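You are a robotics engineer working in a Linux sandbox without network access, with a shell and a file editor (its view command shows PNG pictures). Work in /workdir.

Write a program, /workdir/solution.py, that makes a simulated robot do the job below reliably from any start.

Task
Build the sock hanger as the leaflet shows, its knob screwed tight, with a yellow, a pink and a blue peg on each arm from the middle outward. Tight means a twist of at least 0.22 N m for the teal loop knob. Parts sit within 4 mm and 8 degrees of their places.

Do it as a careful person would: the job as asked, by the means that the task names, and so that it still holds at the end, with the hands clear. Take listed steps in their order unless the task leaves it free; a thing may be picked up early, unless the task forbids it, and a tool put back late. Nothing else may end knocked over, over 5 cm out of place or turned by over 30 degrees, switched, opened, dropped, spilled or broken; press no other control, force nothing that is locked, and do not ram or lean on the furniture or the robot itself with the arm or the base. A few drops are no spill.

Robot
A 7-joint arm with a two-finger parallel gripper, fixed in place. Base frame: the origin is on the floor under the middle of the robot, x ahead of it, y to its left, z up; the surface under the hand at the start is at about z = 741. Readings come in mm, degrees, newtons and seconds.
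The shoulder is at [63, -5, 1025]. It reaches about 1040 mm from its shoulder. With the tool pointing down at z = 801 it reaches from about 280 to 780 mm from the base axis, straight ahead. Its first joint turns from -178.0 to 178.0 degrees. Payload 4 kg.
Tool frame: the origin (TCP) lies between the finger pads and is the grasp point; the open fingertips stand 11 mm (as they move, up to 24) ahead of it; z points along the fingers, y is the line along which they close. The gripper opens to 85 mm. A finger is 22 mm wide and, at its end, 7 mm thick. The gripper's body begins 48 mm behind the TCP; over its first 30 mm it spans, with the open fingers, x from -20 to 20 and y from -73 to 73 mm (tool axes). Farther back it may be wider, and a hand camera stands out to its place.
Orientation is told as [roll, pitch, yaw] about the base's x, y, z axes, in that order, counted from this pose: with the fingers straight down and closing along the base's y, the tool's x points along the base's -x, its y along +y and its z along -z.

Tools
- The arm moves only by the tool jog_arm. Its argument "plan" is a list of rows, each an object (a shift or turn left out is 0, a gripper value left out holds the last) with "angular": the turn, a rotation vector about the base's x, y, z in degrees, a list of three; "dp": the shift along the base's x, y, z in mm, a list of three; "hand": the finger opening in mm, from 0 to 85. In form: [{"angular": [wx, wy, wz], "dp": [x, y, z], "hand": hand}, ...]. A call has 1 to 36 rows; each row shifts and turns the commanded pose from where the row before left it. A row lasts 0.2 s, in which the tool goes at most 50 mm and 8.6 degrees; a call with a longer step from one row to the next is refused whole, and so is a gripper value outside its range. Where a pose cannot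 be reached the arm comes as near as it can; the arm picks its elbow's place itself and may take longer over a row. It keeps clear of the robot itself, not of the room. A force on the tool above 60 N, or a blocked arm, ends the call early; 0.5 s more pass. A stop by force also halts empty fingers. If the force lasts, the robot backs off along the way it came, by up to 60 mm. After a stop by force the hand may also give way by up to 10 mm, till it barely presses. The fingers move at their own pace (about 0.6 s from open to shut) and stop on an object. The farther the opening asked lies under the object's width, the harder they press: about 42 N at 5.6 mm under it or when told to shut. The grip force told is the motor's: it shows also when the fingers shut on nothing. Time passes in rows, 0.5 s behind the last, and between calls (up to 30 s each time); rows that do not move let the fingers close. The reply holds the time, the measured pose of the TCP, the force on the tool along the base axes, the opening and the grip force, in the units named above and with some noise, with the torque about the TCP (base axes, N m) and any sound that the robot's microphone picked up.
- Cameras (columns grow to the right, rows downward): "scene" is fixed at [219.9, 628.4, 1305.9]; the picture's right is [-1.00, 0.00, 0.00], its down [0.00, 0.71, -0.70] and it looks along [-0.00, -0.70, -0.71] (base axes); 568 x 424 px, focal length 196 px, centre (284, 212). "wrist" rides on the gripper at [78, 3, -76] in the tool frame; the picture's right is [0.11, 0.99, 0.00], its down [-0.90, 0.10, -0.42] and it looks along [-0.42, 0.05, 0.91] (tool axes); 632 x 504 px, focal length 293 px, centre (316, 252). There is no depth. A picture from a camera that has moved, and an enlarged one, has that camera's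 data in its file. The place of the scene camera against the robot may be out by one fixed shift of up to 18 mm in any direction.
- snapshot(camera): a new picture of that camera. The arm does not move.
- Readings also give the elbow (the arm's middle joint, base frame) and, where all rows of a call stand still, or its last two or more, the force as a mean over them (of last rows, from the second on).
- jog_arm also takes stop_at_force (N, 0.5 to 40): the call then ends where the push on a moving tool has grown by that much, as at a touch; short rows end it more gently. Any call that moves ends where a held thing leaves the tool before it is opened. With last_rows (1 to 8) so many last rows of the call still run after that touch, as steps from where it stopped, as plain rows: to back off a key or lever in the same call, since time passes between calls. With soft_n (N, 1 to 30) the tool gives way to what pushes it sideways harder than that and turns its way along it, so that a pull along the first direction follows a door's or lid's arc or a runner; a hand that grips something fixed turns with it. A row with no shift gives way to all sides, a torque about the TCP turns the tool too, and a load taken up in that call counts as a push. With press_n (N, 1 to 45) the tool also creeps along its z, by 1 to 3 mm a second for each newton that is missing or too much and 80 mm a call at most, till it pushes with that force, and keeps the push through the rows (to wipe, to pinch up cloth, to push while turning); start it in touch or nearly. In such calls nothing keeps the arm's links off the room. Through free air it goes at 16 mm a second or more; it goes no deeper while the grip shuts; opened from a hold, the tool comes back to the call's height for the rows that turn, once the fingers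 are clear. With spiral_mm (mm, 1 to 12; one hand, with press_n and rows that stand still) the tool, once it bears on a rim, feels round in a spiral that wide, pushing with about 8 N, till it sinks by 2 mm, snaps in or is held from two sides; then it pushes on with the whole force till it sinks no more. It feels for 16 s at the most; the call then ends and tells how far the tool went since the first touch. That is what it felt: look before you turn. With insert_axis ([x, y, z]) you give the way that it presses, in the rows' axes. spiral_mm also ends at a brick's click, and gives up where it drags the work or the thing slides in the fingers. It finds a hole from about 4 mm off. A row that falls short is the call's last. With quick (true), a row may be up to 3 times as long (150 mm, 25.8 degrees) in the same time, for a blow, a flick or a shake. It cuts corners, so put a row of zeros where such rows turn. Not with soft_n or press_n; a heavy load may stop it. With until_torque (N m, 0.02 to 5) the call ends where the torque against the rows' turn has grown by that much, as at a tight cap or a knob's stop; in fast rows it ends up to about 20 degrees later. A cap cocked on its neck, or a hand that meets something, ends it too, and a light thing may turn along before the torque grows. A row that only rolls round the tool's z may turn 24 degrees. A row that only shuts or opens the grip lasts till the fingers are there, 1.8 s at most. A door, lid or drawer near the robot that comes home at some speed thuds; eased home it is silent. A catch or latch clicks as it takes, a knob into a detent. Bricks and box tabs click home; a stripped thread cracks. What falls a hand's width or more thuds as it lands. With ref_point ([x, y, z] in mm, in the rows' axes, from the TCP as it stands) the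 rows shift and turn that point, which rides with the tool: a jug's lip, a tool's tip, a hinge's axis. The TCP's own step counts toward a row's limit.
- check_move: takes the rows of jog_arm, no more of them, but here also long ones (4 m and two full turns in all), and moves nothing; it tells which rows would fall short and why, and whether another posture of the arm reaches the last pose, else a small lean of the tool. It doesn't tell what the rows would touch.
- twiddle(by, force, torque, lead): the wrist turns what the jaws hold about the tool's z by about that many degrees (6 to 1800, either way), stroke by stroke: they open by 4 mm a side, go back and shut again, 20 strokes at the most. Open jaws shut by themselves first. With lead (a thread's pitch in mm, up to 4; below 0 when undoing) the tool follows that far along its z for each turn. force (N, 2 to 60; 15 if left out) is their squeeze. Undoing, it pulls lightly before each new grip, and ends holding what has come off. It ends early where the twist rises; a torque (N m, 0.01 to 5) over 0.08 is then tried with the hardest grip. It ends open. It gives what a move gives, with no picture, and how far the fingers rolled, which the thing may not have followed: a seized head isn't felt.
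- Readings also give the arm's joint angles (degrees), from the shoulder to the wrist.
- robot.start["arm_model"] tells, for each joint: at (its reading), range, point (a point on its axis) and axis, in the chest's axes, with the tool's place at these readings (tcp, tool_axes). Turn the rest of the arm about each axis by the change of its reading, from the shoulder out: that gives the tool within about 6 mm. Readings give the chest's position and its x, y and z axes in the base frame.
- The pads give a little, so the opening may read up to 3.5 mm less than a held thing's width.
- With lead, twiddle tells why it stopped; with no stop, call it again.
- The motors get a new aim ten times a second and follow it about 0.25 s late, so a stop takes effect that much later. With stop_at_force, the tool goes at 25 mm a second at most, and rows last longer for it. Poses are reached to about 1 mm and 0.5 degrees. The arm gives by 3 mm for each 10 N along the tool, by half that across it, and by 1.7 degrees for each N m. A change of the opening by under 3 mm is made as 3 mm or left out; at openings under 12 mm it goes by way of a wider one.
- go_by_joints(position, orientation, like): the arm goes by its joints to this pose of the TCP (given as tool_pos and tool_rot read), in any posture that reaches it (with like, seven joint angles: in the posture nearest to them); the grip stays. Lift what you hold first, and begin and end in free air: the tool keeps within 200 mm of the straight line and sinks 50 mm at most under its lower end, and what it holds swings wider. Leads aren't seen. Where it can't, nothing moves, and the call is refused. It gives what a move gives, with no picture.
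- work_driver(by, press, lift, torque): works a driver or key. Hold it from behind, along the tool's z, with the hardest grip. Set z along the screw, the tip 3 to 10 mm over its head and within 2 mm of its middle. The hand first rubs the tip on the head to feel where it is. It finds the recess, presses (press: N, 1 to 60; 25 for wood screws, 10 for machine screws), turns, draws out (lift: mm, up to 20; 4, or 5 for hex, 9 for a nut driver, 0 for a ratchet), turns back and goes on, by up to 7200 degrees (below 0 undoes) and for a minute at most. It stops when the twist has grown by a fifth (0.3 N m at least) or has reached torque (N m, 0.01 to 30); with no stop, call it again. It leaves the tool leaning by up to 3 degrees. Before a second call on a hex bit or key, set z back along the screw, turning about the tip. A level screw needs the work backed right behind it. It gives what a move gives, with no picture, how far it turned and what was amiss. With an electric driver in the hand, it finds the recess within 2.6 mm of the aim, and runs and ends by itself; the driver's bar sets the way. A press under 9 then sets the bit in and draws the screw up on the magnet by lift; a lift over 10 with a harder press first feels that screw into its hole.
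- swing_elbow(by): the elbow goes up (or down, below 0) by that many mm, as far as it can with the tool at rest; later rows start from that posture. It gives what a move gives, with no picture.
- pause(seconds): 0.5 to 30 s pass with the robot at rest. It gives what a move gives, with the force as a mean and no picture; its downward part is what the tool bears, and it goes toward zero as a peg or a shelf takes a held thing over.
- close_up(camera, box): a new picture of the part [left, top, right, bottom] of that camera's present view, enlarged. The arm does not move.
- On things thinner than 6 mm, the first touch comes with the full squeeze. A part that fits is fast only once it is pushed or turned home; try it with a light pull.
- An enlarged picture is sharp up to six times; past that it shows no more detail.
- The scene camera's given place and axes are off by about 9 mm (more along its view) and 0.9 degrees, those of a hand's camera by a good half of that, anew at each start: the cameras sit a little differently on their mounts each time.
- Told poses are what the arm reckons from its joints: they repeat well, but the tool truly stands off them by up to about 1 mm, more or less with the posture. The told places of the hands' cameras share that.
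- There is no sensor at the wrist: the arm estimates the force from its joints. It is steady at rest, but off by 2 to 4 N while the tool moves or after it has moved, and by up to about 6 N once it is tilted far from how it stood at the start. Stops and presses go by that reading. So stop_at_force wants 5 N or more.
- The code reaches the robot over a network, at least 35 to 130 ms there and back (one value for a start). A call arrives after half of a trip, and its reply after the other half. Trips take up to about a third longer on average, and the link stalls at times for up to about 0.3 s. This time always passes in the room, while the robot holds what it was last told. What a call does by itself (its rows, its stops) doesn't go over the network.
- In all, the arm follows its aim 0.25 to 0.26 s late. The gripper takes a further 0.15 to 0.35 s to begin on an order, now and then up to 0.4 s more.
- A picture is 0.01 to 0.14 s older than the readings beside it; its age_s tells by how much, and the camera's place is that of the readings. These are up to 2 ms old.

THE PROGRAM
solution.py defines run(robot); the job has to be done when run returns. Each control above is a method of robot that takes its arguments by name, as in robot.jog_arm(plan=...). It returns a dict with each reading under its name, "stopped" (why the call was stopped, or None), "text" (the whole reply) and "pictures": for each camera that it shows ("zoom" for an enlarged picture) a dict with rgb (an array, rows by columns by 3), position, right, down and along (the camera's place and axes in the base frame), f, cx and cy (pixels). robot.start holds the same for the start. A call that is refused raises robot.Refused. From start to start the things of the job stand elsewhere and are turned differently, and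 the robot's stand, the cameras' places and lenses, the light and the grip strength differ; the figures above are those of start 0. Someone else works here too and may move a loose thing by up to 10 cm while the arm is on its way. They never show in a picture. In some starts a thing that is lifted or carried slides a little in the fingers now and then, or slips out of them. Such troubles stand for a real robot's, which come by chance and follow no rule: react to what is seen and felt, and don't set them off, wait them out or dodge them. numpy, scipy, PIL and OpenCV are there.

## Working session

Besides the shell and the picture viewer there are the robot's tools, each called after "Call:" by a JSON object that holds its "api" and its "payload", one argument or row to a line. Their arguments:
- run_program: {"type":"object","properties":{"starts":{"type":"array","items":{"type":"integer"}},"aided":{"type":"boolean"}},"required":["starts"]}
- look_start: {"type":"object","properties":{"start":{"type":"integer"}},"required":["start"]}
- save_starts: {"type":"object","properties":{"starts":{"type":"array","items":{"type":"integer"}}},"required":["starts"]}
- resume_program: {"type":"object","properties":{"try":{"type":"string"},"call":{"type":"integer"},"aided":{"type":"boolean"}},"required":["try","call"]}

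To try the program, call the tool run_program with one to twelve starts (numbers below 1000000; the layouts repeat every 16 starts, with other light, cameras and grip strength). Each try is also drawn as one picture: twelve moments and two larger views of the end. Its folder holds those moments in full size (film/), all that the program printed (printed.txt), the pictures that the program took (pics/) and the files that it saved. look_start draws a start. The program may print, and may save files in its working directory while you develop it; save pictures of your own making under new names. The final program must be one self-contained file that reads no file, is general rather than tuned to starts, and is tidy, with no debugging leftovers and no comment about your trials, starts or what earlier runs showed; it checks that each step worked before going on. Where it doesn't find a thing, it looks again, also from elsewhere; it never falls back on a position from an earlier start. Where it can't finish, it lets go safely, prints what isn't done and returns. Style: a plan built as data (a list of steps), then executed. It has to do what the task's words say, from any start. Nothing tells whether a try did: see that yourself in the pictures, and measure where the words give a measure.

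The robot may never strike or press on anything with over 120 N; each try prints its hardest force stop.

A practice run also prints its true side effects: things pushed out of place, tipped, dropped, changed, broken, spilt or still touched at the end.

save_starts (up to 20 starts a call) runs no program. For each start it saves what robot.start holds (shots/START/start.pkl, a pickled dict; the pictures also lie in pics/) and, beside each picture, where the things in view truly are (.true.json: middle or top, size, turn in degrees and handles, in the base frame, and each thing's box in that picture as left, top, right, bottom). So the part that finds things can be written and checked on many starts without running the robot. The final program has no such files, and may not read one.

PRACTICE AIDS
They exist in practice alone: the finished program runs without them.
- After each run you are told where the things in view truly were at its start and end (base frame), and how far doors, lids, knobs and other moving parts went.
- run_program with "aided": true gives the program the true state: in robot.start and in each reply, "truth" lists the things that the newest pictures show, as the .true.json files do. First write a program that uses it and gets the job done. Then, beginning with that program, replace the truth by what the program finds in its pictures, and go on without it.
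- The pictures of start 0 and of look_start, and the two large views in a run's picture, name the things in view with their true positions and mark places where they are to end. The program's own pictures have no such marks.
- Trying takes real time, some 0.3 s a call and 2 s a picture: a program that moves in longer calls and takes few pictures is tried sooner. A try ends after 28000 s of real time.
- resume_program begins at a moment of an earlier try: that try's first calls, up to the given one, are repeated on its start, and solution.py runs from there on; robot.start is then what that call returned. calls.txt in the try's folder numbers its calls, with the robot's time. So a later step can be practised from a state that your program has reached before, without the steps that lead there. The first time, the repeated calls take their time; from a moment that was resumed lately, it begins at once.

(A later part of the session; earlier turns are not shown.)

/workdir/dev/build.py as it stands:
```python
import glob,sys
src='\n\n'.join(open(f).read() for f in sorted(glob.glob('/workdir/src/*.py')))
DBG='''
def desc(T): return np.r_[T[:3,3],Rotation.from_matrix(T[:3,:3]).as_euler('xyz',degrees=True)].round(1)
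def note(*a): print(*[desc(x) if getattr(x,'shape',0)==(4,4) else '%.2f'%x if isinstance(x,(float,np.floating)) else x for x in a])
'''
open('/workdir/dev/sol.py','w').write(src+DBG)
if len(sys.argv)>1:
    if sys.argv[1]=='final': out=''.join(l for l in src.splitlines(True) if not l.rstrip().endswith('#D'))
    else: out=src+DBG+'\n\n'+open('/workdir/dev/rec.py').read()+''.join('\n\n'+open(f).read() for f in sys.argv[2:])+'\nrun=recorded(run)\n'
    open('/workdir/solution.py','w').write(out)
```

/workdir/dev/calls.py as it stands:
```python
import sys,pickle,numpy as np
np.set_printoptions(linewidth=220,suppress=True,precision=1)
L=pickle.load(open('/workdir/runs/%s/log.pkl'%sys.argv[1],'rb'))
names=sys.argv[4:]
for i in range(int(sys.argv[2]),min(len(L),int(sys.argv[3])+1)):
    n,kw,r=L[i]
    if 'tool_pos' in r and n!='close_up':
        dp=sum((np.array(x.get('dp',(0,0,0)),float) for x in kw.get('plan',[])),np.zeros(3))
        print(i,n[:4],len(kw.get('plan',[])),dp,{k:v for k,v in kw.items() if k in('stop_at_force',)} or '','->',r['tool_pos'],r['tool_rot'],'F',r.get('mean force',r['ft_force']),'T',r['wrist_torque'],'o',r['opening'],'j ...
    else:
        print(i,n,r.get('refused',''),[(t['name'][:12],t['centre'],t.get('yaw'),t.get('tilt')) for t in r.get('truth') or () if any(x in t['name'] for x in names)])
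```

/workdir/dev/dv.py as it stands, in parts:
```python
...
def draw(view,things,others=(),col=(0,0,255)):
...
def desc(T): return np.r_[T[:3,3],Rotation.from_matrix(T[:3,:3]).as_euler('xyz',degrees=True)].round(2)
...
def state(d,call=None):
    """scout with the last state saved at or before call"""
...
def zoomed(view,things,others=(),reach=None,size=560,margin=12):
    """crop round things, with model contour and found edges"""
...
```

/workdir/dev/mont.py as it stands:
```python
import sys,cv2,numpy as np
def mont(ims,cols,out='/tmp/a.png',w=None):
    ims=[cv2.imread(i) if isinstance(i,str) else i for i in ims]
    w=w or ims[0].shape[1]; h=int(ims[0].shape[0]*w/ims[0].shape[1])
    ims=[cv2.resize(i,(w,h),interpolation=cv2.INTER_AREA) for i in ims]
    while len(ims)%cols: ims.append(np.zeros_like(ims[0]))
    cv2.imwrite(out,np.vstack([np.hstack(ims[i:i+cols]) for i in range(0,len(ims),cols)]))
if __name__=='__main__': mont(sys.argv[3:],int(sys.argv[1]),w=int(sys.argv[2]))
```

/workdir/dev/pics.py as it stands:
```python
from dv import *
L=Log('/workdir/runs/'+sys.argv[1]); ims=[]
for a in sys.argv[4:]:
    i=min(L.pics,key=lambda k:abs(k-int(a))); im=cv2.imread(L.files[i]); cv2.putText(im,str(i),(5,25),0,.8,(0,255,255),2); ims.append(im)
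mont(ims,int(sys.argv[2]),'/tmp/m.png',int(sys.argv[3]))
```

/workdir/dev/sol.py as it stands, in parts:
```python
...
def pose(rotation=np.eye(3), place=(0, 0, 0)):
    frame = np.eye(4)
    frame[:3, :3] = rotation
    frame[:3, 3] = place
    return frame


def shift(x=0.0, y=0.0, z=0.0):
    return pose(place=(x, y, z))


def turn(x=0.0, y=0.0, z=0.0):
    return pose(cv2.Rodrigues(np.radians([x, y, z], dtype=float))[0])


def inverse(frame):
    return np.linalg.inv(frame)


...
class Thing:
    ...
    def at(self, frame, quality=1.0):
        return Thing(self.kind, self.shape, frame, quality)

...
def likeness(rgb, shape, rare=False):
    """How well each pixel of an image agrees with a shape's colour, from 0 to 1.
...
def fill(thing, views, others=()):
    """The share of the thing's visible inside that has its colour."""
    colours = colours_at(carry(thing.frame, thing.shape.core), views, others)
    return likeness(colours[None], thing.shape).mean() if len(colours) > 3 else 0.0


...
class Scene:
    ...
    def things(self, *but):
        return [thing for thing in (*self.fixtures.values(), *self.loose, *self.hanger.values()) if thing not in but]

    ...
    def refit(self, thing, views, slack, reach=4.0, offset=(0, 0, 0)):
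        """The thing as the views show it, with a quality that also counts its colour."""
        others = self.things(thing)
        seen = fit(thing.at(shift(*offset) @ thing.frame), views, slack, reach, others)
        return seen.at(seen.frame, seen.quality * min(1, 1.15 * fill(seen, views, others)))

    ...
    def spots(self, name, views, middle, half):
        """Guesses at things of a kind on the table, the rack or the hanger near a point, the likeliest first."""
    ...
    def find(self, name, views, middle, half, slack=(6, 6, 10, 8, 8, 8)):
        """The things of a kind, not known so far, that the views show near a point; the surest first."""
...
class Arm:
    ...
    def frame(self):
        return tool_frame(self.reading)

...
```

View /tmp/m.png

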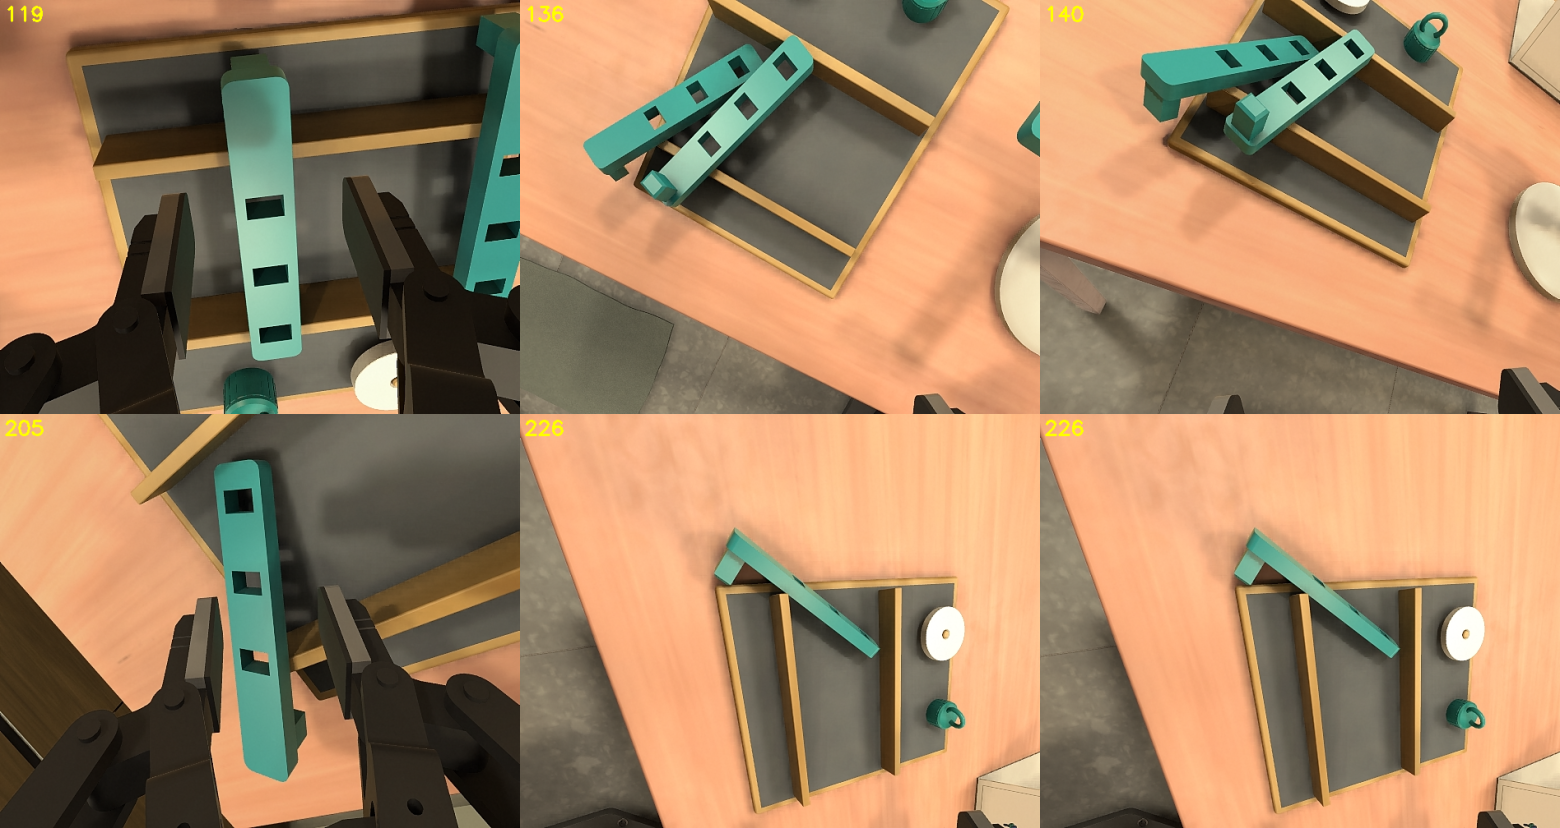

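```bash
cd /workdir/dev && cat > t63.py <<'E'
from dv import *
s=state('028_start56',197); sc=s.scene; sc.loose=[p for p in sc.loose if p.kind!='arm']; ims=[]
for a,b in ((222,226),(230,234),(270,274)):
    vs=[s.v(a),s.v(b)]; mid=np.r_[(513,664) if a<260 else (541,132),sc.table+20]
    sp=sc.spots('arm',vs,mid,200); print(a,[(desc(t.frame).round().astype(int).tolist(),round(float(t.quality),2)) for t in sp[:6]])
    F=sc.find('arm',vs,mid,200); print('found',[(desc(t.frame),t.quality,fill(t,vs,sc.things())) for t in F])
    ims+=[draw(v,F[:1]+[sc.fixtures['tray']],sc.things(sc.fixtures['tray'])) for v in vs]+[cv2.cvtColor(np.uint8(255*likeness(vs[1].rgb,sc.kinds['arm'].shape)),cv2.COLOR_GRAY2BGR)]
mont(ims,3,'/tmp/m.png',520)
E
python3 t63.py; awk -F'[][]' '$2>=186 && $2<=274' ../runs/028_start56/out.txt | grep -E "track|righted" | cut -c1-120
```

```text
222 [([466, 717, 767, -90, 0, -45], 0.83), ([469, 714, 767, -90, 0, -45], 0.8), ([477, 722, 767, 90, 0, -45], 0.74), ([565, 618, 767, 90, 0, 135], 0.72), ([576, 624, 767, -90, 0, 135], 0.69), ([568, 615, 767, 90, 0, 135], 0.67)]
  righted 33.42
found [(array([467.87, 716.49, 763.11, -93.82,  -1.8 , -45.87]), np.float32(0.4714797), np.float32(0.96539533))]
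230 [([468, 716, 767, -90, 0, -45], 0.85), ([567, 617, 767, 90, 0, 135], 0.74), ([469, 718, 767, -90, 0, -45], 0.62), ([475, 723, 767, 90, 0, -45], 0.55), ([566, 621, 767, 90, 0, 135], 0.53), ([572, 624, 767, -90, 0, 135], 0.53)]
  righted 52.58
found [(array([465.53, 715.11, 765.83, -76.61,  -1.71, -45.22]), np.float32(0.6001728), np.float32(0.99054945))]
270 [([605, 158, 767, 90, 0, -160], 0.79), ([605, 160, 767, 90, 0, -160], 0.79), ([601, 160, 767, 90, 0, -160], 0.79), ([603, 160, 767, 90, 0, -160], 0.79), ([603, 161, 767, 90, 0, -160], 0.79), ([601, 171, 767, -90, 0, -160], 0.76)]
  righted 80.95
found [(array([ 604.14,  160.73,  761.08,   90.38,   -0.07, -160.06]), np.float32(0.93513006), np.float32(0.97414595))]
[205]   righted 25.87
[226]   track tray [-0.8 -1.1 -0.1 -0.1  0.   0.6] 0.63
[226]   righted 30.02
[234]   righted 29.66
[234]   righted -21.30
[242]   track tray [-1.2 -3.1  0.1  0.1  0.1  0.7] 0.61
[250]   track tray [ 0.9  1.9  0.1 -0.1 -0.  -0. ] 0.70
[250]   righted 1.24
[258]   righted 37.09
[258]   righted 15.75
[266]   track rack [ 0.2  0.3 -0.1 -0.  -0.1  0. ] 0.45
[266]   righted 0.00
```

View /tmp/m.png

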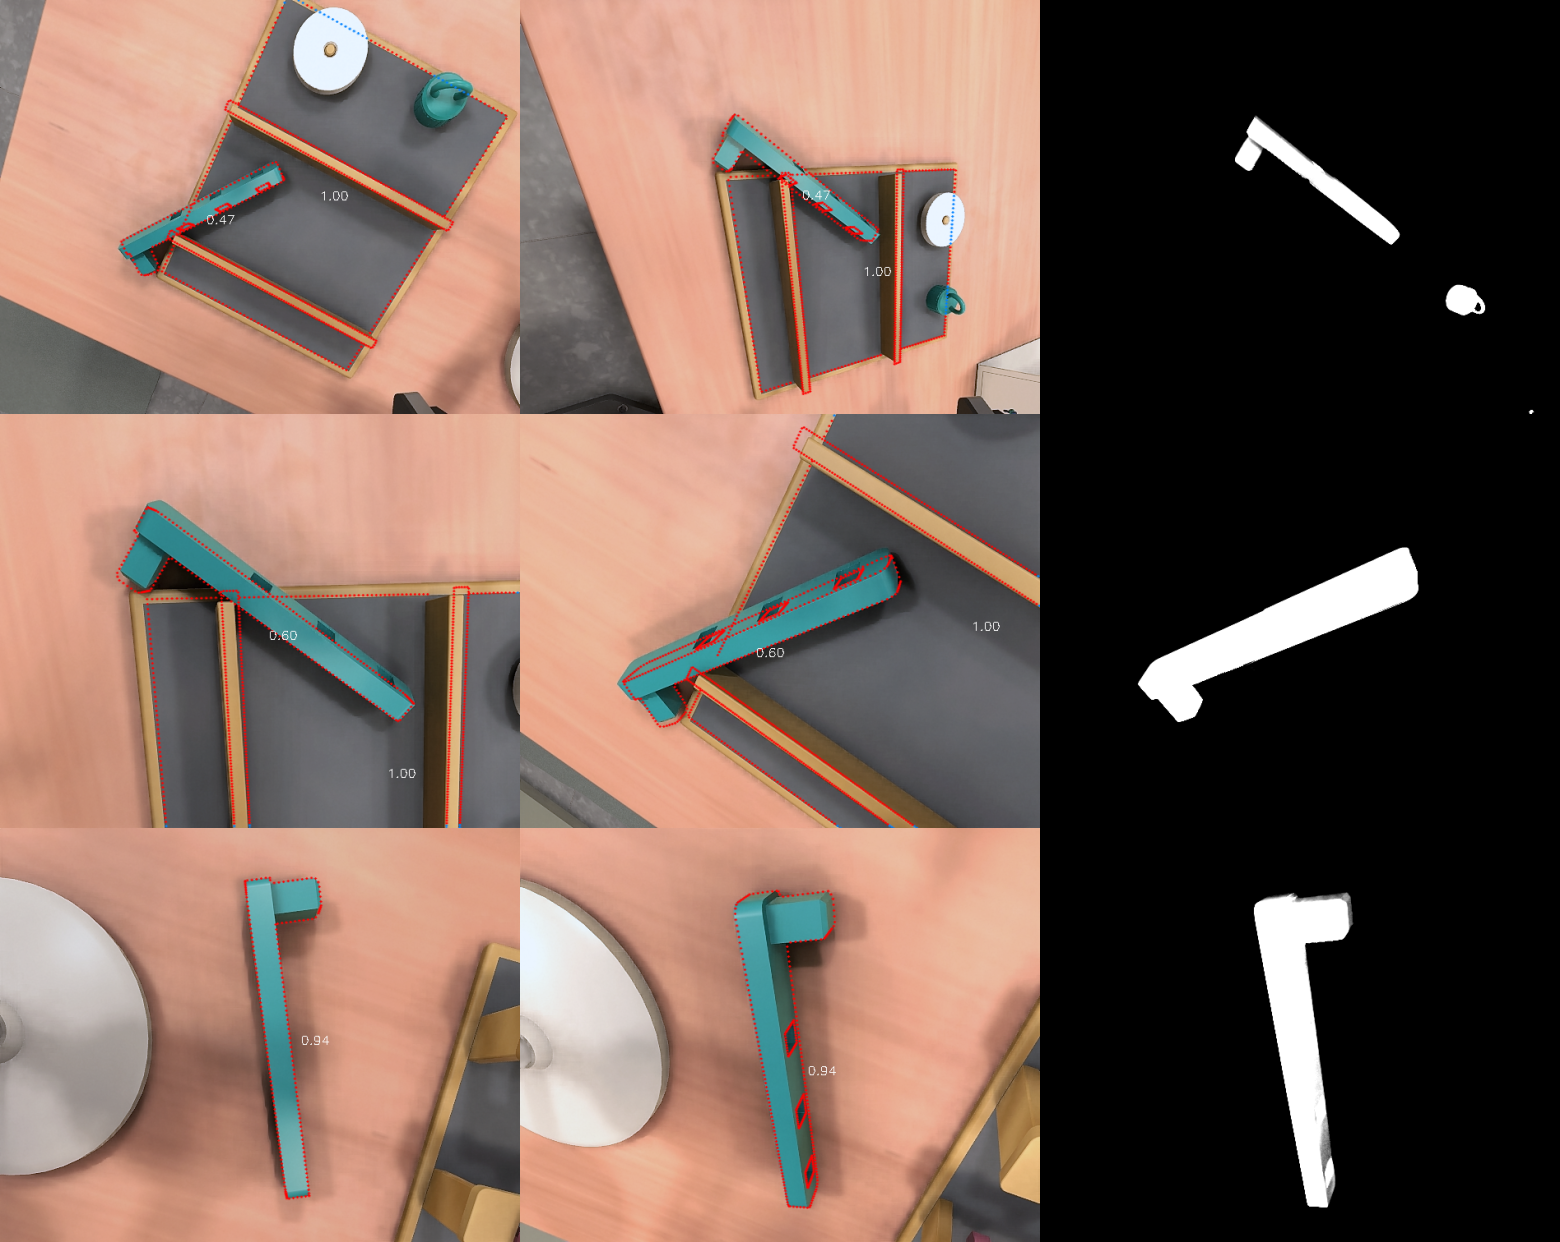

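```bash
cd /workdir/dev && cat > t64.py <<'E'
from dv import *
s=state('028_start56',197); sc=s.scene; sc.loose=[p for p in sc.loose if p.kind!='arm']; ims=[]; rng=np.random.default_rng(0); sol.note=lambda *a:0
for a,b in ((222,226),(230,234),(254,258)):
    vs=[s.v(a),s.v(b)]; mid=np.r_[(513,664),sc.table+20]
    F=sc.find('arm',vs,mid,200)[0]; R=[]
    for k in range(40):
        m=rng.normal(0,1,6)*[3,3,5,12,4,2]; P=pose(F.frame[:3,:3],F.middle); g=F.at(shift(*m[:3])@P@turn(*m[3:])@inverse(P)@F.frame)
        R.append(sc.refit(sc.refit(g,vs,(6,6,10,8,8,8),5),vs,(6,6,10,8,8,8),3))
    R.sort(key=lambda t:-t.quality); print(a,desc(F.frame),F.quality,np.array([t.quality for t in R]))
    for t in R[:3]: print('  ',desc(t.frame),t.middle,t.quality)
    for v in vs: t=sc.refit(R[0],[v],(6,6,1,8,8,8),5); print('   single',desc(t.frame),t.middle,t.quality)
    ims+=[zoomed(v,R[:1],sc.things(),2) for v in vs]
mont(ims,3,'/tmp/m.png',500)
E
python3 t64.py
```

```text
222 [467.87 716.49 763.11 -93.82  -1.8  -45.87] 0.4714797 [0.93 0.93 0.93 0.92 0.73 0.7  0.66 0.62 0.61 0.6  0.6  0.6  0.59 0.59 0.58 0.58 0.57 0.57 0.56 0.54 0.53 0.51 0.48 0.48 0.45 0.44 0.42 0.41 0.41 0.35 0.3  0.29 0.27 0.26 0.26 0.25 0.16 0.15 0.15
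 0.09]
   [467.58 716.72 769.95 -65.09  -0.05 -45.39] [512.81 663.08 767.47] 0.92687494
   [467.58 716.72 769.95 -65.09  -0.05 -45.39] [512.81 663.08 767.47] 0.9268361
   [467.58 716.71 769.95 -65.09  -0.05 -45.39] [512.81 663.08 767.47] 0.9255915
   single [467.54 716.81 769.61 -65.29  -0.45 -45.48] [512.7  663.09 767.63] 0.9265327
   single [467.99 716.44 770.12 -64.79   0.36 -45.28] [513.32 662.91 767.12] 0.91851854
230 [465.53 715.11 765.83 -76.61  -1.71 -45.22] 0.6001728 [0.97 0.97 0.97 0.97 0.97 0.97 0.97 0.97 0.97 0.97 0.97 0.97 0.97 0.97 0.97 0.97 0.97 0.97 0.97 0.97 0.97 0.97 0.68 0.68 0.68 0.67 0.58 0.57 0.57 0.52 0.49 0.3  0.29 0.27 0.26 0.24 0.24 0.23 0.18
 0.05]
   [467.62 716.94 769.68 -65.37  -0.05 -45.4 ] [512.83 663.3  767.23] 0.97457117
   [467.61 716.94 769.69 -65.38  -0.04 -45.4 ] [512.83 663.3  767.23] 0.97353417
   [467.62 716.94 769.69 -65.38  -0.04 -45.4 ] [512.83 663.3  767.23] 0.97353345
   single [467.64 716.96 769.59 -65.28  -0.03 -45.39] [512.86 663.31 767.1 ] 0.9563004
   single [467.55 716.98 769.91 -65.52  -0.18 -45.4 ] [512.77 663.32 767.63] 0.99369746
254 [491.91 696.86 750.59 -95.54  -0.3  -45.41] 0.57210994 [0.73 0.71 0.7  0.7  0.7  0.69 0.69 0.69 0.69 0.68 0.68 0.68 0.67 0.67 0.66 0.66 0.58 0.55 0.52 0.49 0.43 0.42 0.41 0.4  0.39 0.38 0.37 0.34 0.32 0.3  0.26 0.26 0.2  0.18 0.17 0.14 0.08 0.07 0.06
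 0.04]
   [492.13 697.16 750.11 -93.81  -0.31 -45.41] [536.95 643.13 750.89] 0.72725004
   [489.93 698.91 750.27 -95.57  -0.28 -45.4 ] [534.77 644.89 751.2 ] 0.70659304
   [491.37 699.94 748.44 -87.68  -0.37 -45.41] [536.19 645.89 748.64] 0.6985814
   single [490.39 699.14 750.01 -93.04  -0.46 -45.42] [535.19 645.1  750.9 ] 0.68781435
   single [490.99 697.74 752.28 -92.61   1.34 -44.99] [536.2  644.04 750.92] 0.67925227
```

View /tmp/m.png

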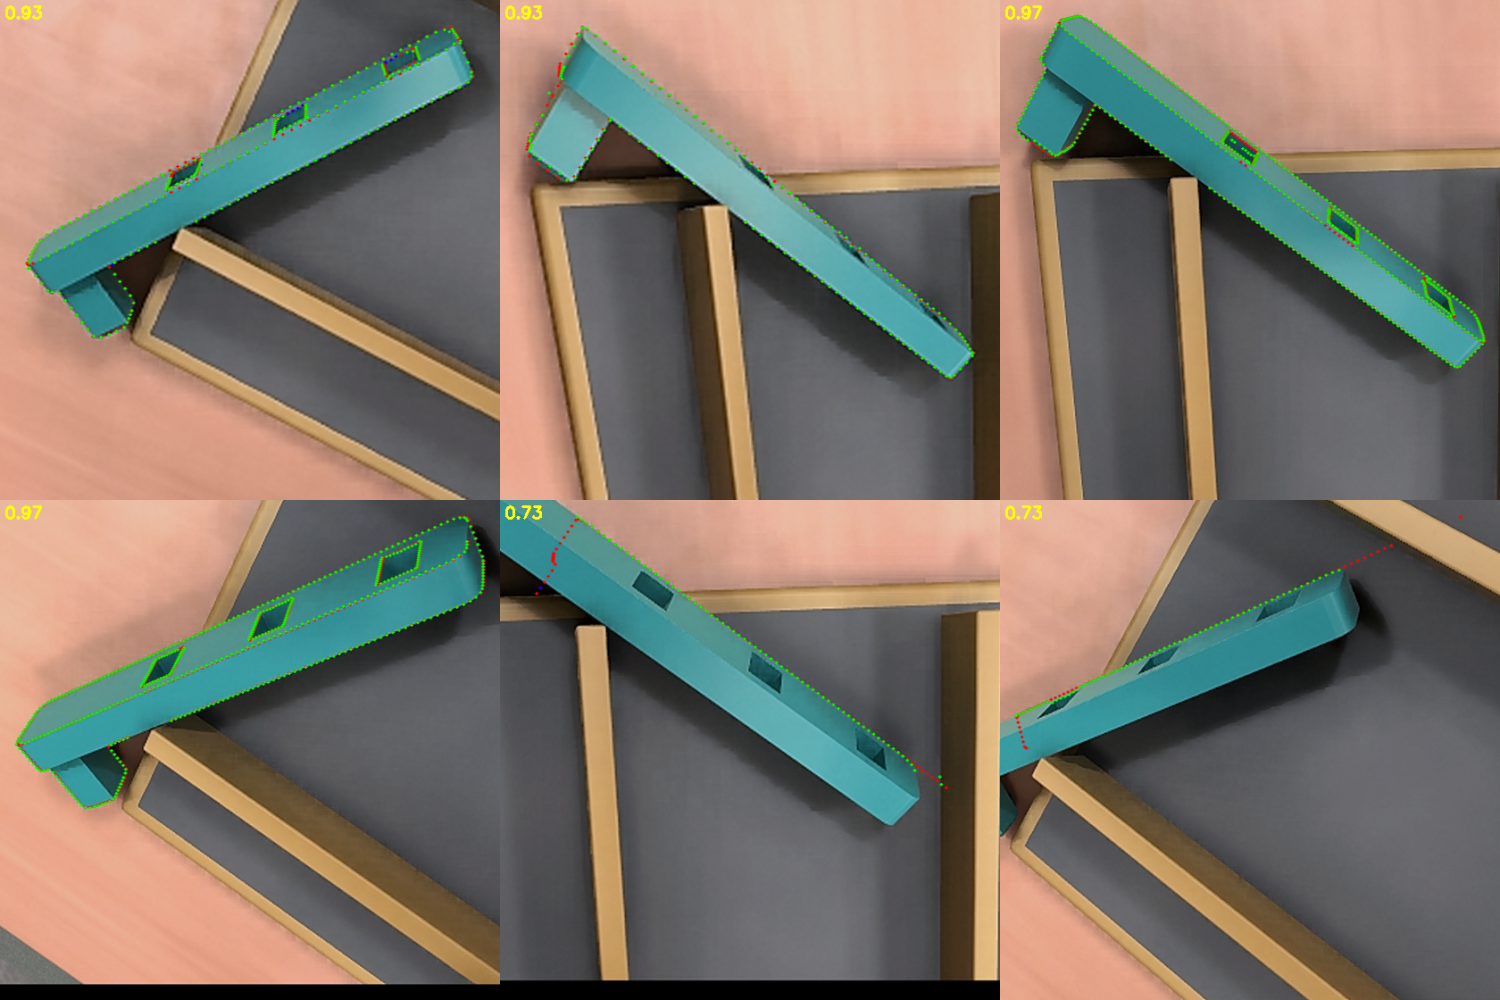

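```bash
cd /workdir && awk -F'[][]' '$2>=100 && $2<=250' runs/028_start65/out.txt | grep -vE "entered|righted|host|by joints|hanger|SAVED" | cut -c1-150 | head -70
```

```text
[100]   held [ 0.   0.  -0.1  0.1 -0.  -0. ] 0.99 26.00 
[106]   held [-0.  -0.   0.  -0.2 -0.  -0. ] 1.00 26.00 
[106]   down 1 [-0.1 -0.3  1.3 -0.5 -0.1  0.2] [ 0.4  -0.84  0.59]
[109]   sighting arm 3 [ 0.7  0.3 -0.1  0.1  2.1 -0.1] 1.00
[109] take arm [455.7 461.  784.    0.2  -0.   -3.3] grip [ 14.   0.  25. 180.   0. 180.] 26.00 0.00 10
[115]   seen [ 0.3  0.2  0.3 -0.3  0.   0. ] 0.92
[120]   shut 29.40 [ 0.4  2.  -4.  -0.7 -0.2 -0.4] [-2.39  0.53  2.63]
[126]   held [-2.1  1.2  5.4 -1.1 16.1 -0.1] 0.40 26.00 
[128]   held [ 0.3 -0.1 -0.4  0.8 -0.4  0.3] 0.40 26.00 
[128] Trying again to set the four arms into the hub, as the arm sits askew in the fingers.
[128] set down [465.8 425.9 784.4  -0.1  -0.1  -3.3]
[132]   held [-0.7  0.4 -0.5 -0.3 -0.5 -0.3] 0.40 26.00 
[145]   track tray [15.4  0.7  0.2 -0.  -0.  -5.7] 0.59
[145] stock arm [ 475.7  423.7  796.3 -177.     0.2   -2.4] 0.99
[145] stock knob [648.5 431.6 774.   91.8  87.7  15.4] 0.95
[145] take arm [465.2 598.1 783.5  -0.5  -0.1 -13.7] grip [  8.9   0.   27.4 180.   24.  180. ] 26.00 0.28 10
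[151]   seen [-4.5  3.2  0.1  0.4 -0.3 -5.5] 0.37
[151] Trying again to set the four arms into the hub, as the arm does not lie as expected.
[161]   sighting arm 1 [ 0.1 -2.   0.4 -0.   0.3  1.5] 0.00
[161]   sighting arm 4 [-0.   1.5  0.2 -0.1  0.1 -1.1] 0.00
[171] stock arm [489.6 592.  785.   -0.2   0.7 -18.7] 0.86
[171] take arm [489.6 592.  785.8  -0.2   0.7 -18.7] grip [  8.9   0.   27.4 180.   24.  180. ] 26.00 0.28 10
[176]   seen [-0.1  0.5 -1.6  0.2 -0.7 -0.4] 0.99
[181]   shut 26.00 [ 0.1  0.1  0.5  0.1 -0.   0.1] [-1.13 -1.49  0.16]
[191]   held [ 0.3 -0.4 -0.4 -0.1 -0.1 -0. ] 1.00 26.00 
[193]   held [ 0.1 -0.  -0.1  0.1  0.   0. ] 0.99 26.00 
[199]   held [ 0.   0.  -0.  -0.  -0.  -0.1] 1.00 26.00 
[199]   down 1 [ 0.3  0.3  1.  -0.   0.2  0.2] [ 0.25  0.5  -0.27]
[202]   sighting arm 1 [ 1.7  0.2 -0.5  0.3  2.1  0.5] 1.00
[202] take arm [ 475.7  423.7  797.  -177.     0.2   -2.4] grip [ 60.7 -14.1 -11.4  34.6 -16.7 168.8] 26.00 4.58 10
[209]   seen [ 0.3 -0.4  1.  -2.9  0.3  0. ] 0.99
[214]   shut 16.10 [-3.4 -4.2 -7.8  0.5 -0.1 -0.3] [-1.35 -1.09  6.58]
[216] Trying again to set the four arms into the hub, as the fingers did not get the arm.
[226]   sighting arm 4 [ 0.   1.7  0.2 -0.1  0.1 -1.2] 0.00
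[233]   track tray [-0.1  2.4 -0.2 -0.  -0.1  0. ] 0.39
[233] stock arm [477.2 427.2 795.5 179.9  -0.   -4.2] 0.94
[233] take arm [477.2 427.2 795.9 179.9  -0.   -4.2] grip [ 60.7 -14.1 -11.4  34.6 -16.7 168.8] 26.00 4.58 10
[239]   seen [ 0.  -0.5 -0.3  0.1 -0.   0. ] 0.99
[244]   shut 16.10 [-3.9 -4.7 -7.4  0.4 -0.2 -0.2] [-0.71 -1.84  8.98]
[246] Trying again to set the four arms into the hub, as the fingers did not get the arm.
```

```bash
cd /workdir/dev && python3 calls.py 028_start65 115 122 | cut -c1-200;  python3 calls.py 028_start65 208 216 | cut -c1-220; python3 pics.py 028_start65 3 520 115 126 141 145 209 239;  awk -F'[][]' '$2>=246' ../runs/028_start65/out.txt | grep -E "take|shut|track|creep" | cut -c1-150
```

```text
115 close_up  []
116 jog_ 3 [  0.4   0.3 -22.8]  -> [470.4, 460.0, 841.0] [0.1, 0.0, -3.4] F [-0.6, -0.76, -1.29] T [0.12, -0.14, 0.0] o 45.6 j [ 48  52   0  63   0  65 129]  
117 jog_ 5 [ -0.4   0.5 -13.7] {'stop_at_force': 7.0} -> [469.4, 461.8, 829.8] [-0.1, 0.2, -2.8] F [-1.57, -0.65, 3.62] T [0.57, -0.2, 0.12] o 46.5 j [ 48  53   0  63   0  64 129]  
118 jog_ 6 [  0.6  -1.4 -16.5] {'stop_at_force': 7.0} -> [470.5, 460.2, 811.2] [-0.3, -0.3, -3.3] F [-0.89, -0.93, 0.08] T [0.06, -0.04, 0.02] o 45.6 j [ 48  54   0  64   0  62 128]  
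119 jog_ 3 [-0.5  0.2 -1.9] {'stop_at_force': 7.0} -> [470.0, 459.5, 809.2] [-0.3, -0.3, -3.3] F [-1.07, -0.02, -0.21] T [-0.04, -0.11, 0.0] o 45.6 j [ 48  54   0  65   0  61 128]  
120 jog_ 3 [0. 0. 0.]  -> [469.7, 462.5, 813.3] [0.5, -0.2, -2.9] F [-2.39, 0.53, 2.63] T [0.27, -0.05, 0.5] o 29.4 j [ 48  54   0  65   0  61 129]  
121 jog_ 7 [ 0.  0. 44.]  -> [470.7, 460.0, 852.9] [0.1, 0.0, -3.5] F [-0.38, -0.88, -0.16] T [0.17, 0.08, 0.09] o 26.0 j [ 48  51  -1  62   0  66 128]  
122 jog_ 9 [  0.    0.  201.5]  -> [469.8, 459.4, 1055.1] [0.1, 0.1, -3.5] F [-0.39, -0.85, 0.76] T [0.12, 0.02, -0.03] o 26.0 j [ 48  46   0  34   0  99 128]  
208 jog_ 8 [  -1.4    0.1 -181.8]  -> [518.8, 461.1, 853.3] [-31.7, -17.2, 8.1] F [-0.1, -1.12, -0.75] T [-0.15, 0.01, 0.13] o 45.6 j [ 53  74 -33  27  61 103 117]  
209 close_up  []
210 jog_ 3 [  8.2  -8.7 -20.6]  -> [527.8, 452.2, 832.9] [-34.5, -16.7, 8.9] F [0.05, -1.34, -0.79] T [-0.1, 0.22, 0.23] o 45.6 j [ 54  78 -31  24  62 103 119]  
211 jog_ 5 [  3.7  -7.2 -11.2] {'stop_at_force': 7.0} -> [531.1, 445.0, 822.4] [-34.5, -16.7, 8.9] F [0.06, -1.11, 0.26] T [-0.13, 0.22, 0.18] o 45.6 j [ 52  77 -31  28  62 101 117]  
212 jog_ 5 [  4.9  -7.3 -11.7] {'stop_at_force': 7.0} -> [535.8, 437.8, 810.4] [-34.5, -16.8, 8.4] F [-0.65, -1.07, -0.63] T [-0.19, 0.19, 0.15] o 45.6 j [ 51  77 -31  30  62 100 116]  
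213 jog_ 3 [ 1.5 -2.2 -2.9] {'stop_at_force': 7.0} -> [537.6, 436.0, 807.6] [-34.9, -16.4, 9.0] F [-0.51, -0.58, -0.48] T [-0.24, 0.09, 0.05] o 45.6 j [ 51  77 -31  30  62 100 116]  
214 jog_ 3 [0. 0. 0.]  -> [537.9, 436.7, 816.9] [-35.2, -16.6, 9.1] F [-1.35, -1.09, 6.58] T [-0.52, 0.28, -0.2] o 16.1 j [ 52  77 -31  28  62 101 118]  
215 jog_ 3 [0. 0. 0.]  -> [538.7, 435.1, 823.2] [-35.9, -16.3, 9.4] F [-0.88, -1.43, -0.98] T [-0.22, 0.0, -0.17] o 36.3 j [ 52  77 -30  28  62 102 119]  
216 jog_ 6 [-20.3  25.   42.8]  -> [517.3, 461.6, 849.9] [-34.8, -16.6, 9.1] F [0.41, -1.06, -0.25] T [-0.13, 0.29, -0.15] o 36.3 j [ 56  78 -30  20  61 106 121]  
[263]   track tray [ 0.3  1.4 -0.2 -0.  -0.  -0. ] 0.39
[263] take arm [478.3 426.1 796.  179.3  -0.   -4.6] grip [ 30.7 -14.1 -11.4  34.6 -16.7 168.8] 26.00 4.08 2.50
[274]   shut 16.40 [-3.1 -3.8 -7.7  0.6 -0.2 -0.1] [-0.52 -1.07  9.25]
[296] take arm [478.6 427.6 796.4 178.6   0.1  -6.7] grip [ 30.7 -14.1 -11.4  34.6 -16.7 168.8] 26.00 4.08 5
[307]   shut 16.10 [-3.7 -4.  -7.3  0.5 -0.  -0.4] [-0.84 -1.48  7.65]
[329] take arm [480.  429.  796.2 179.    0.   -8.6] grip [ 30.7 -14.1 -11.4  34.6 -16.7 168.8] 26.00 4.08 10
[340]   shut 16.10 [-3.2 -4.8 -7.2  0.  -0.  -0. ] [-0.4  -2.18  7.15]
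[362] take arm [481.6 430.4 796.2 179.9   0.  -10.6] grip [ 30.7 -14.1 -11.4  34.6 -16.7 168.8] 26.00 4.08 10
[373]   shut 16.40 [-3.4 -4.8 -7.2  0.  -0.1 -0.3] [-0.63 -1.53  8.42]
```

View /tmp/m.png

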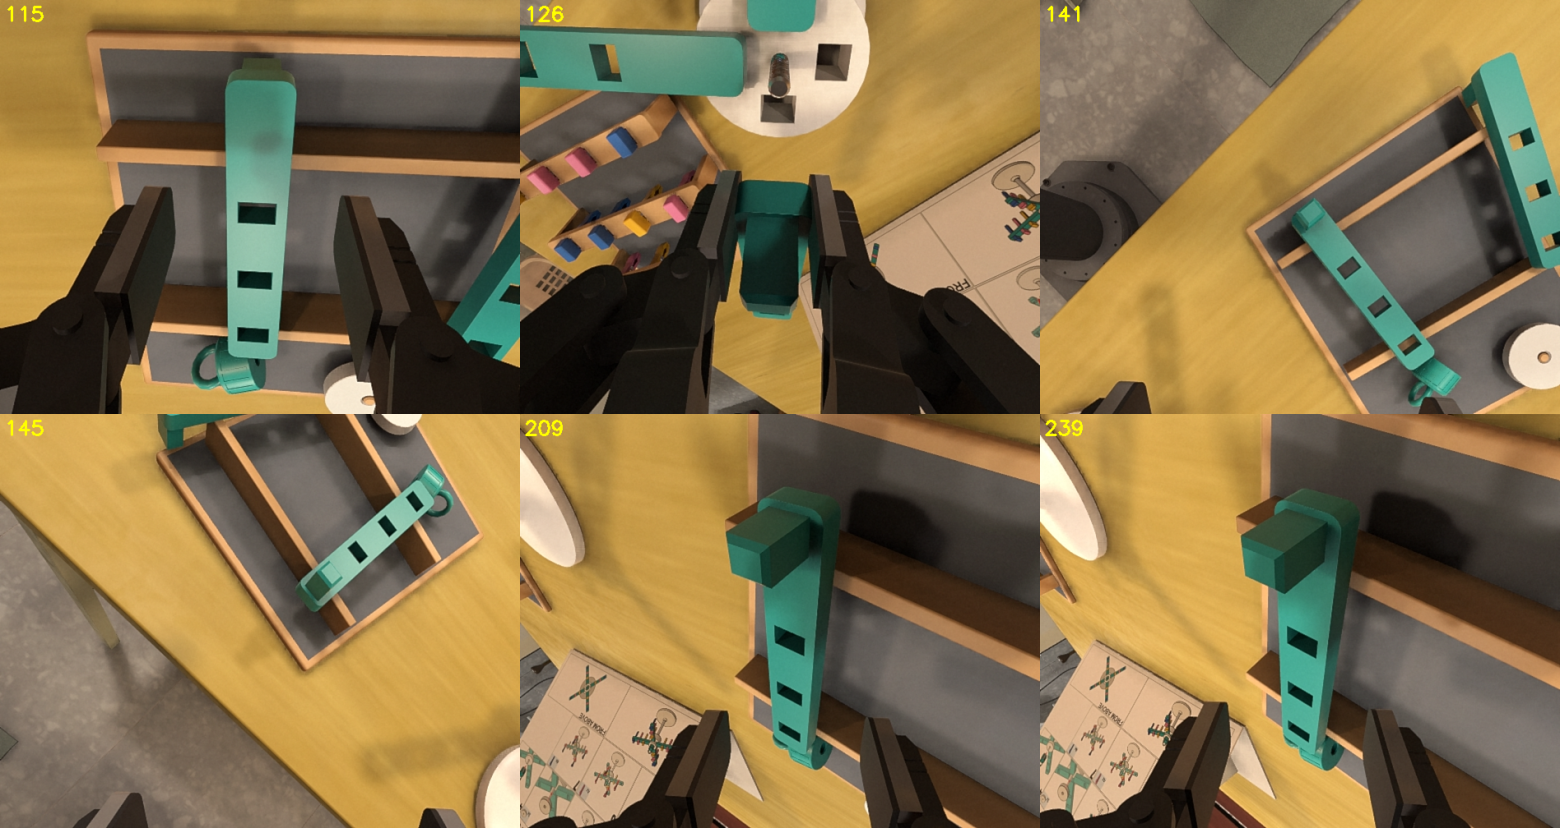

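```bash
cd /workdir/dev && cat > t65.py <<'E'
from dv import *
import re,collections
C=collections.defaultdict(list)
for f in sorted(glob.glob('/workdir/runs/0[12]*/out.txt')):
    last=None
    for l in open(f):
        m=re.match(r'\[(\d+)\] take (\w+(?: peg)?) \[(.*?)\] grip \[(.*?)\] ([\d.]+) ([\d.]+)',l)
        if m:
            P,G=[pose(Rotation.from_euler('xyz',v[3:],degrees=True).as_matrix(),v[:3]) for v in (np.array(m[k].split(),float) for k in (3,4))]
            y=G[:3,1]; ax=np.argmax(abs(y)); cant=np.degrees(np.arccos(min(1,abs(y[ax])))); up=P[2,:3]; u=np.argmax(abs(up))
            kind=m[2].split()[-1]; last=((kind,'up'+'-+'[int(up[u]>0)]+'xyz'[u] if kind=='arm' else 'lying'*int(u!=2),'close '+'xyz'[ax] if kind in('arm','peg') else 'long'*int(ax==2),round(cant/3)*3 if kind in('arm','peg') else 0),float(m[5]),f.split('/')[-2].replace('start','')+':'+m[1])
        m=re.match(r'\[(\d+)\]\s+shut ([\d.]+)',l)
        if m and last: C[last[0]].append((round(float(m[2])-last[1],1),last[2])); last=None
for k,v in sorted(C.items()): print(k,len(v),[x for x in v if abs(x[0])>2 or k[3]][:12])
E
python3 t65.py | cut -c1-330; awk -F'[][]' '$2>=815' ../runs/028_start58/out.txt | grep -vE "entered|righted|host|by joints|hanger|SAVED|held|track|pressed|down" | cut -c1-150 | head -40
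```

```text
('arm', 'up+y', 'close z', 0) 9 []
('arm', 'up+z', 'close y', 0) 311 [(-26.0, '020_1:97'), (-26.0, '024_43:45'), (-25.9, '028_56:113'), (3.4, '028_65:109')]
('arm', 'up+z', 'close y', 9) 8 [(1.7, '011_9:101'), (1.5, '013_9:139'), (1.5, '016_4:191'), (1.4, '019_13:100'), (1.7, '019_15:145'), (1.3, '019_2:78'), (1.3, '019_8:150'), (1.0, '019_9:143')]
('arm', 'up+z', 'close y', 15) 13 [(1.5, '020_10:201'), (2.1, '020_11:132'), (1.9, '021_27:131'), (0.5, '021_8:137'), (2.0, '021_9:137'), (1.0, '024_40:138'), (2.0, '024_41:139'), (1.8, '024_42:170'), (2.0, '024_43:143'), (2.2, '028_57:193'), (1.8, '028_58:186'), (1.8, '028_58:223')]
('arm', 'up+z', 'close y', 18) 5 [(2.4, '016_1:192'), (2.4, '019_10:165'), (2.4, '019_11:129'), (2.2, '019_15:172'), (2.2, '019_2:181')]
('arm', 'up+z', 'close y', 24) 8 [(2.6, '020_2:138'), (2.5, '024_34:196'), (-13.2, '026_46:132'), (2.2, '026_47:102'), (-24.3, '026_50:139'), (-12.8, '028_46:153'), (2.6, '028_62:129'), (2.6, '028_63:151')]
('arm', 'up+z', 'close y', 33) 1 [(-13.9, '028_56:197')]
('arm', 'up-y', 'close z', 0) 5 []
('arm', 'up-z', 'close x', 0) 6 []
('arm', 'up-z', 'close y', 0) 3 []
('arm', 'up-z', 'close y', 33) 6 [(-9.9, '028_65:202'), (-9.9, '028_65:233'), (-9.6, '028_65:263'), (-9.9, '028_65:296'), (-9.9, '028_65:329'), (-9.6, '028_65:362')]
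('arm', 'up-z', 'close z', 33) 1 [(2.2, '020_1:156')]
('cover', '', '', 0) 72 []
('knob', '', '', 0) 41 []
('knob', 'lying', '', 0) 42 [(-6.9, '024_42:251')]
('peg', '', 'close x', 0) 610 []
('peg', '', 'close y', 0) 46 []
('peg', 'lying', 'close x', 0) 3 []
('peg', 'lying', 'close y', 0) 5 []
('peg', 'lying', 'close y', 15) 1 [(-6.7, '028_58:642')]
('peg', 'lying', 'close z', 0) 2 []
[822]   sighting pink peg on arm 4 [   0.8    0.5    1.7   -0.     0.2 -179.2] 0.95
[822] take blue peg [496.1  -3.2 804.9   0.   -0.1  90.3] grip [   0.     0.    26.5 -180.     0.   -90. ] 11.13 0.00 10
[827]   seen [-0.6 -0.   0.  -0.  -0.  -8.3] 0.86
[832]   shut 11.20 [ 0.3 -0.6 -0.6  0.   0.  -0.2] [-0.27 -0.94  0.14]
[836] Trying again to hang a blue peg in each outer slot, as the blue peg slipped out of the fingers.
[842]   sighting blue peg on arm 1 [ 0.   0.1  0.  -0.1  0.  -0. ] 0.00
[842]   sighting blue peg on arm 2 [ 0.  0. -0. -0.  0.  0.] 0.00
[842]   sighting blue peg on arm 3 [-0.  0. -0. -0.  0. -0.] 0.00
[842]   sighting blue peg on arm 4 [ 0.  0.  0. -0.  0.  0.] 0.00
[871] stock blue peg [460.3 253.1 752.   32.5  87.2 151.5] 0.39
[962] stock blue peg [ 453.7  266.3  748.9   87.     0.3 -155.8] 0.67
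[962] take blue peg [ 575.6 -142.7  804.6    0.    -0.1   90.3] grip [   0.     0.    26.5 -180.     0.   -90. ] 11.13 0.00 10
[967]   seen [-0.2  0.   0.  -0.  -0.  -4.1] 0.96
[972]   shut 11.20 [-0.2 -0.2 -0.4  0.   0.   0.2] [ 0.4  -0.5  -0.67]
[995]   sighting blue peg on arm 2 [-0.4 -0.2  1.3 -0.2  0.2 -0.1] 0.86
[995] take blue peg [575.4 -96.1 804.7   0.   -0.1  90.3] grip [   0.     0.    26.5 -180.     0.   -90. ] 11.13 0.00 10
[1000]   seen [-0.3 -0.   0.   0.   0.   9. ] 0.76
[1005]   shut 11.20 [ 0.1  0.5 -0.8  0.2  0.   0. ] [-0.35  0.66 -0.01]
[1028]   sighting blue peg on arm 3 [ -0.3  -0.    1.7  -0.1   0.1 180. ] 0.90
[1028] take blue peg [654.  -49.1 804.7   0.   -0.1  90.3] grip [   0.     2.7   28.3 -180.   -12.   -90. ] 11.13 0.07 10
[1034]   seen [-1.  -0.2  0.  -0.  -0.  -0.3] 0.99
[1039]   shut 11.20 [ 0.6 -0.8 -0.6 -0.   0.3 -0.3] [ 0.65 -0.5   0.69]
[1062]   sighting blue peg on arm 1 [ 0.6  0.6  2.   1.1 -0.6  0.6] 1.00
[1068]   seen [ 0.6  1.1  0.  -0.   0.  -0.1] 0.68
[1187] stock blue peg [467.7 246.9 750.8 -17.9  85.1 -68.7] 0.54
[1187] Trying again to hang a blue peg in each outer slot, as one blue peg is missing.
[1194]   sighting blue peg on arm 4 [ 0.1  0.   0.  -0.   0.  -0. ] 0.00
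[1295] Trying again to hang a blue peg in each outer slot, as one blue peg is missing.
[1302]   sighting blue peg on arm 4 [ 0. -0. -0.  0.  0. -0.] 0.00
[1317] stock blue peg [475.8 268.5 754.8 -12.6  85.5  77.6] 0.42
[1402] Trying again to hang a blue peg in each outer slot, as one blue peg is missing.
[1409]   sighting blue peg on arm 4 [ 0. -0. -0.  0.  0.  0.] 0.00
[1510] Trying again to hang a blue peg in each outer slot, as one blue peg is missing.
[1521]   sighting blue peg on arm 4 [-0.  0. -0. -0. -0. -0.] 0.00
[1619] Trying again to hang a blue peg in each outer slot, as one blue peg is missing.
[1630]   sighting blue peg on arm 4 [ 0.1  0.   0.  -0.   0.  -0. ] 0.00
```

View /workdir/runs/028_start58/film.png

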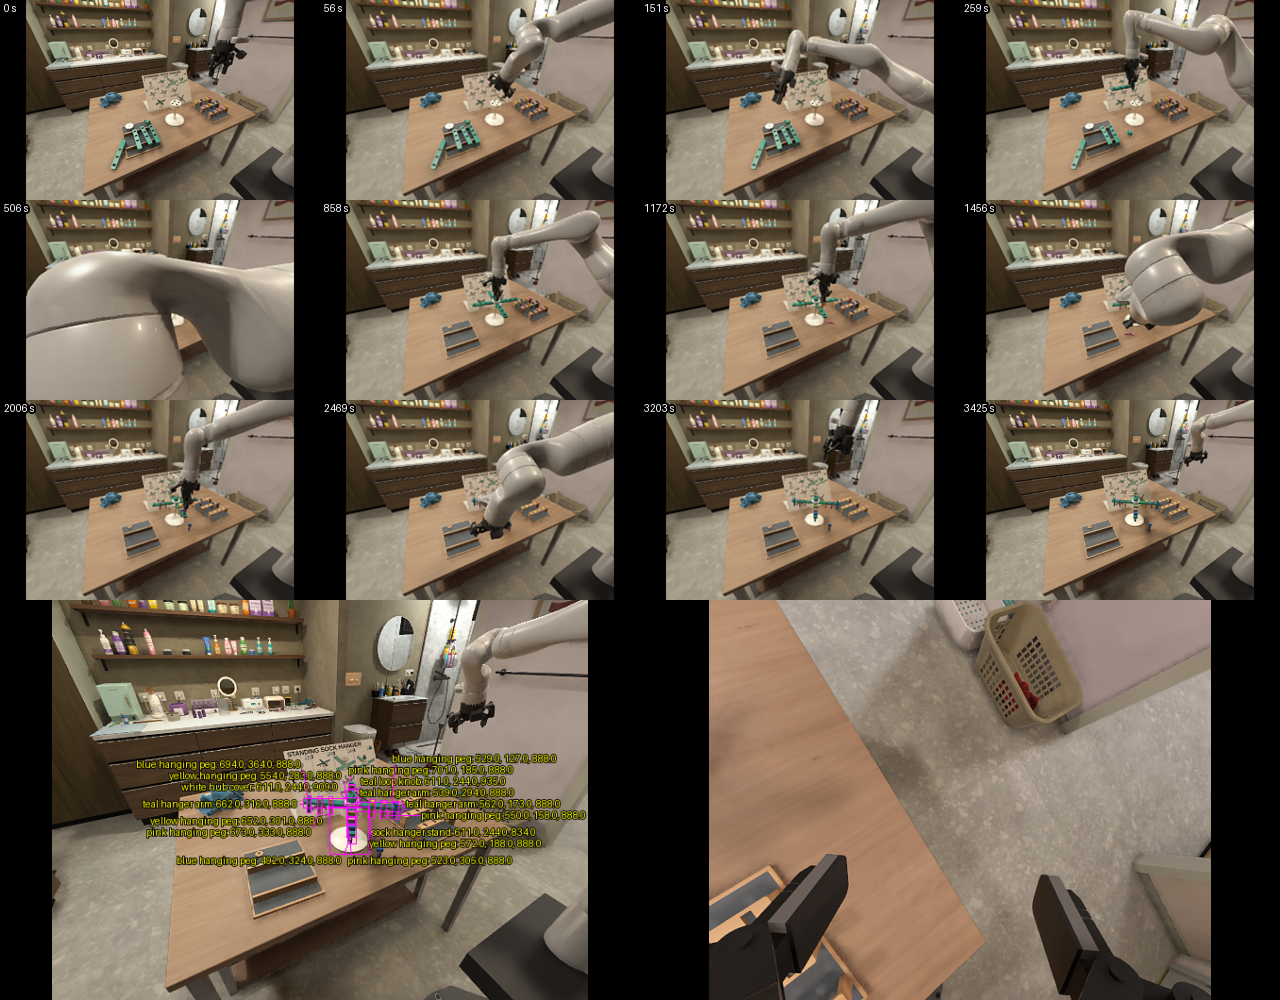

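```bash
cd /workdir/dev && python3 pics.py 028_start58 3 480 863 867 871 958 962 1068
```

```text
(no output)
```

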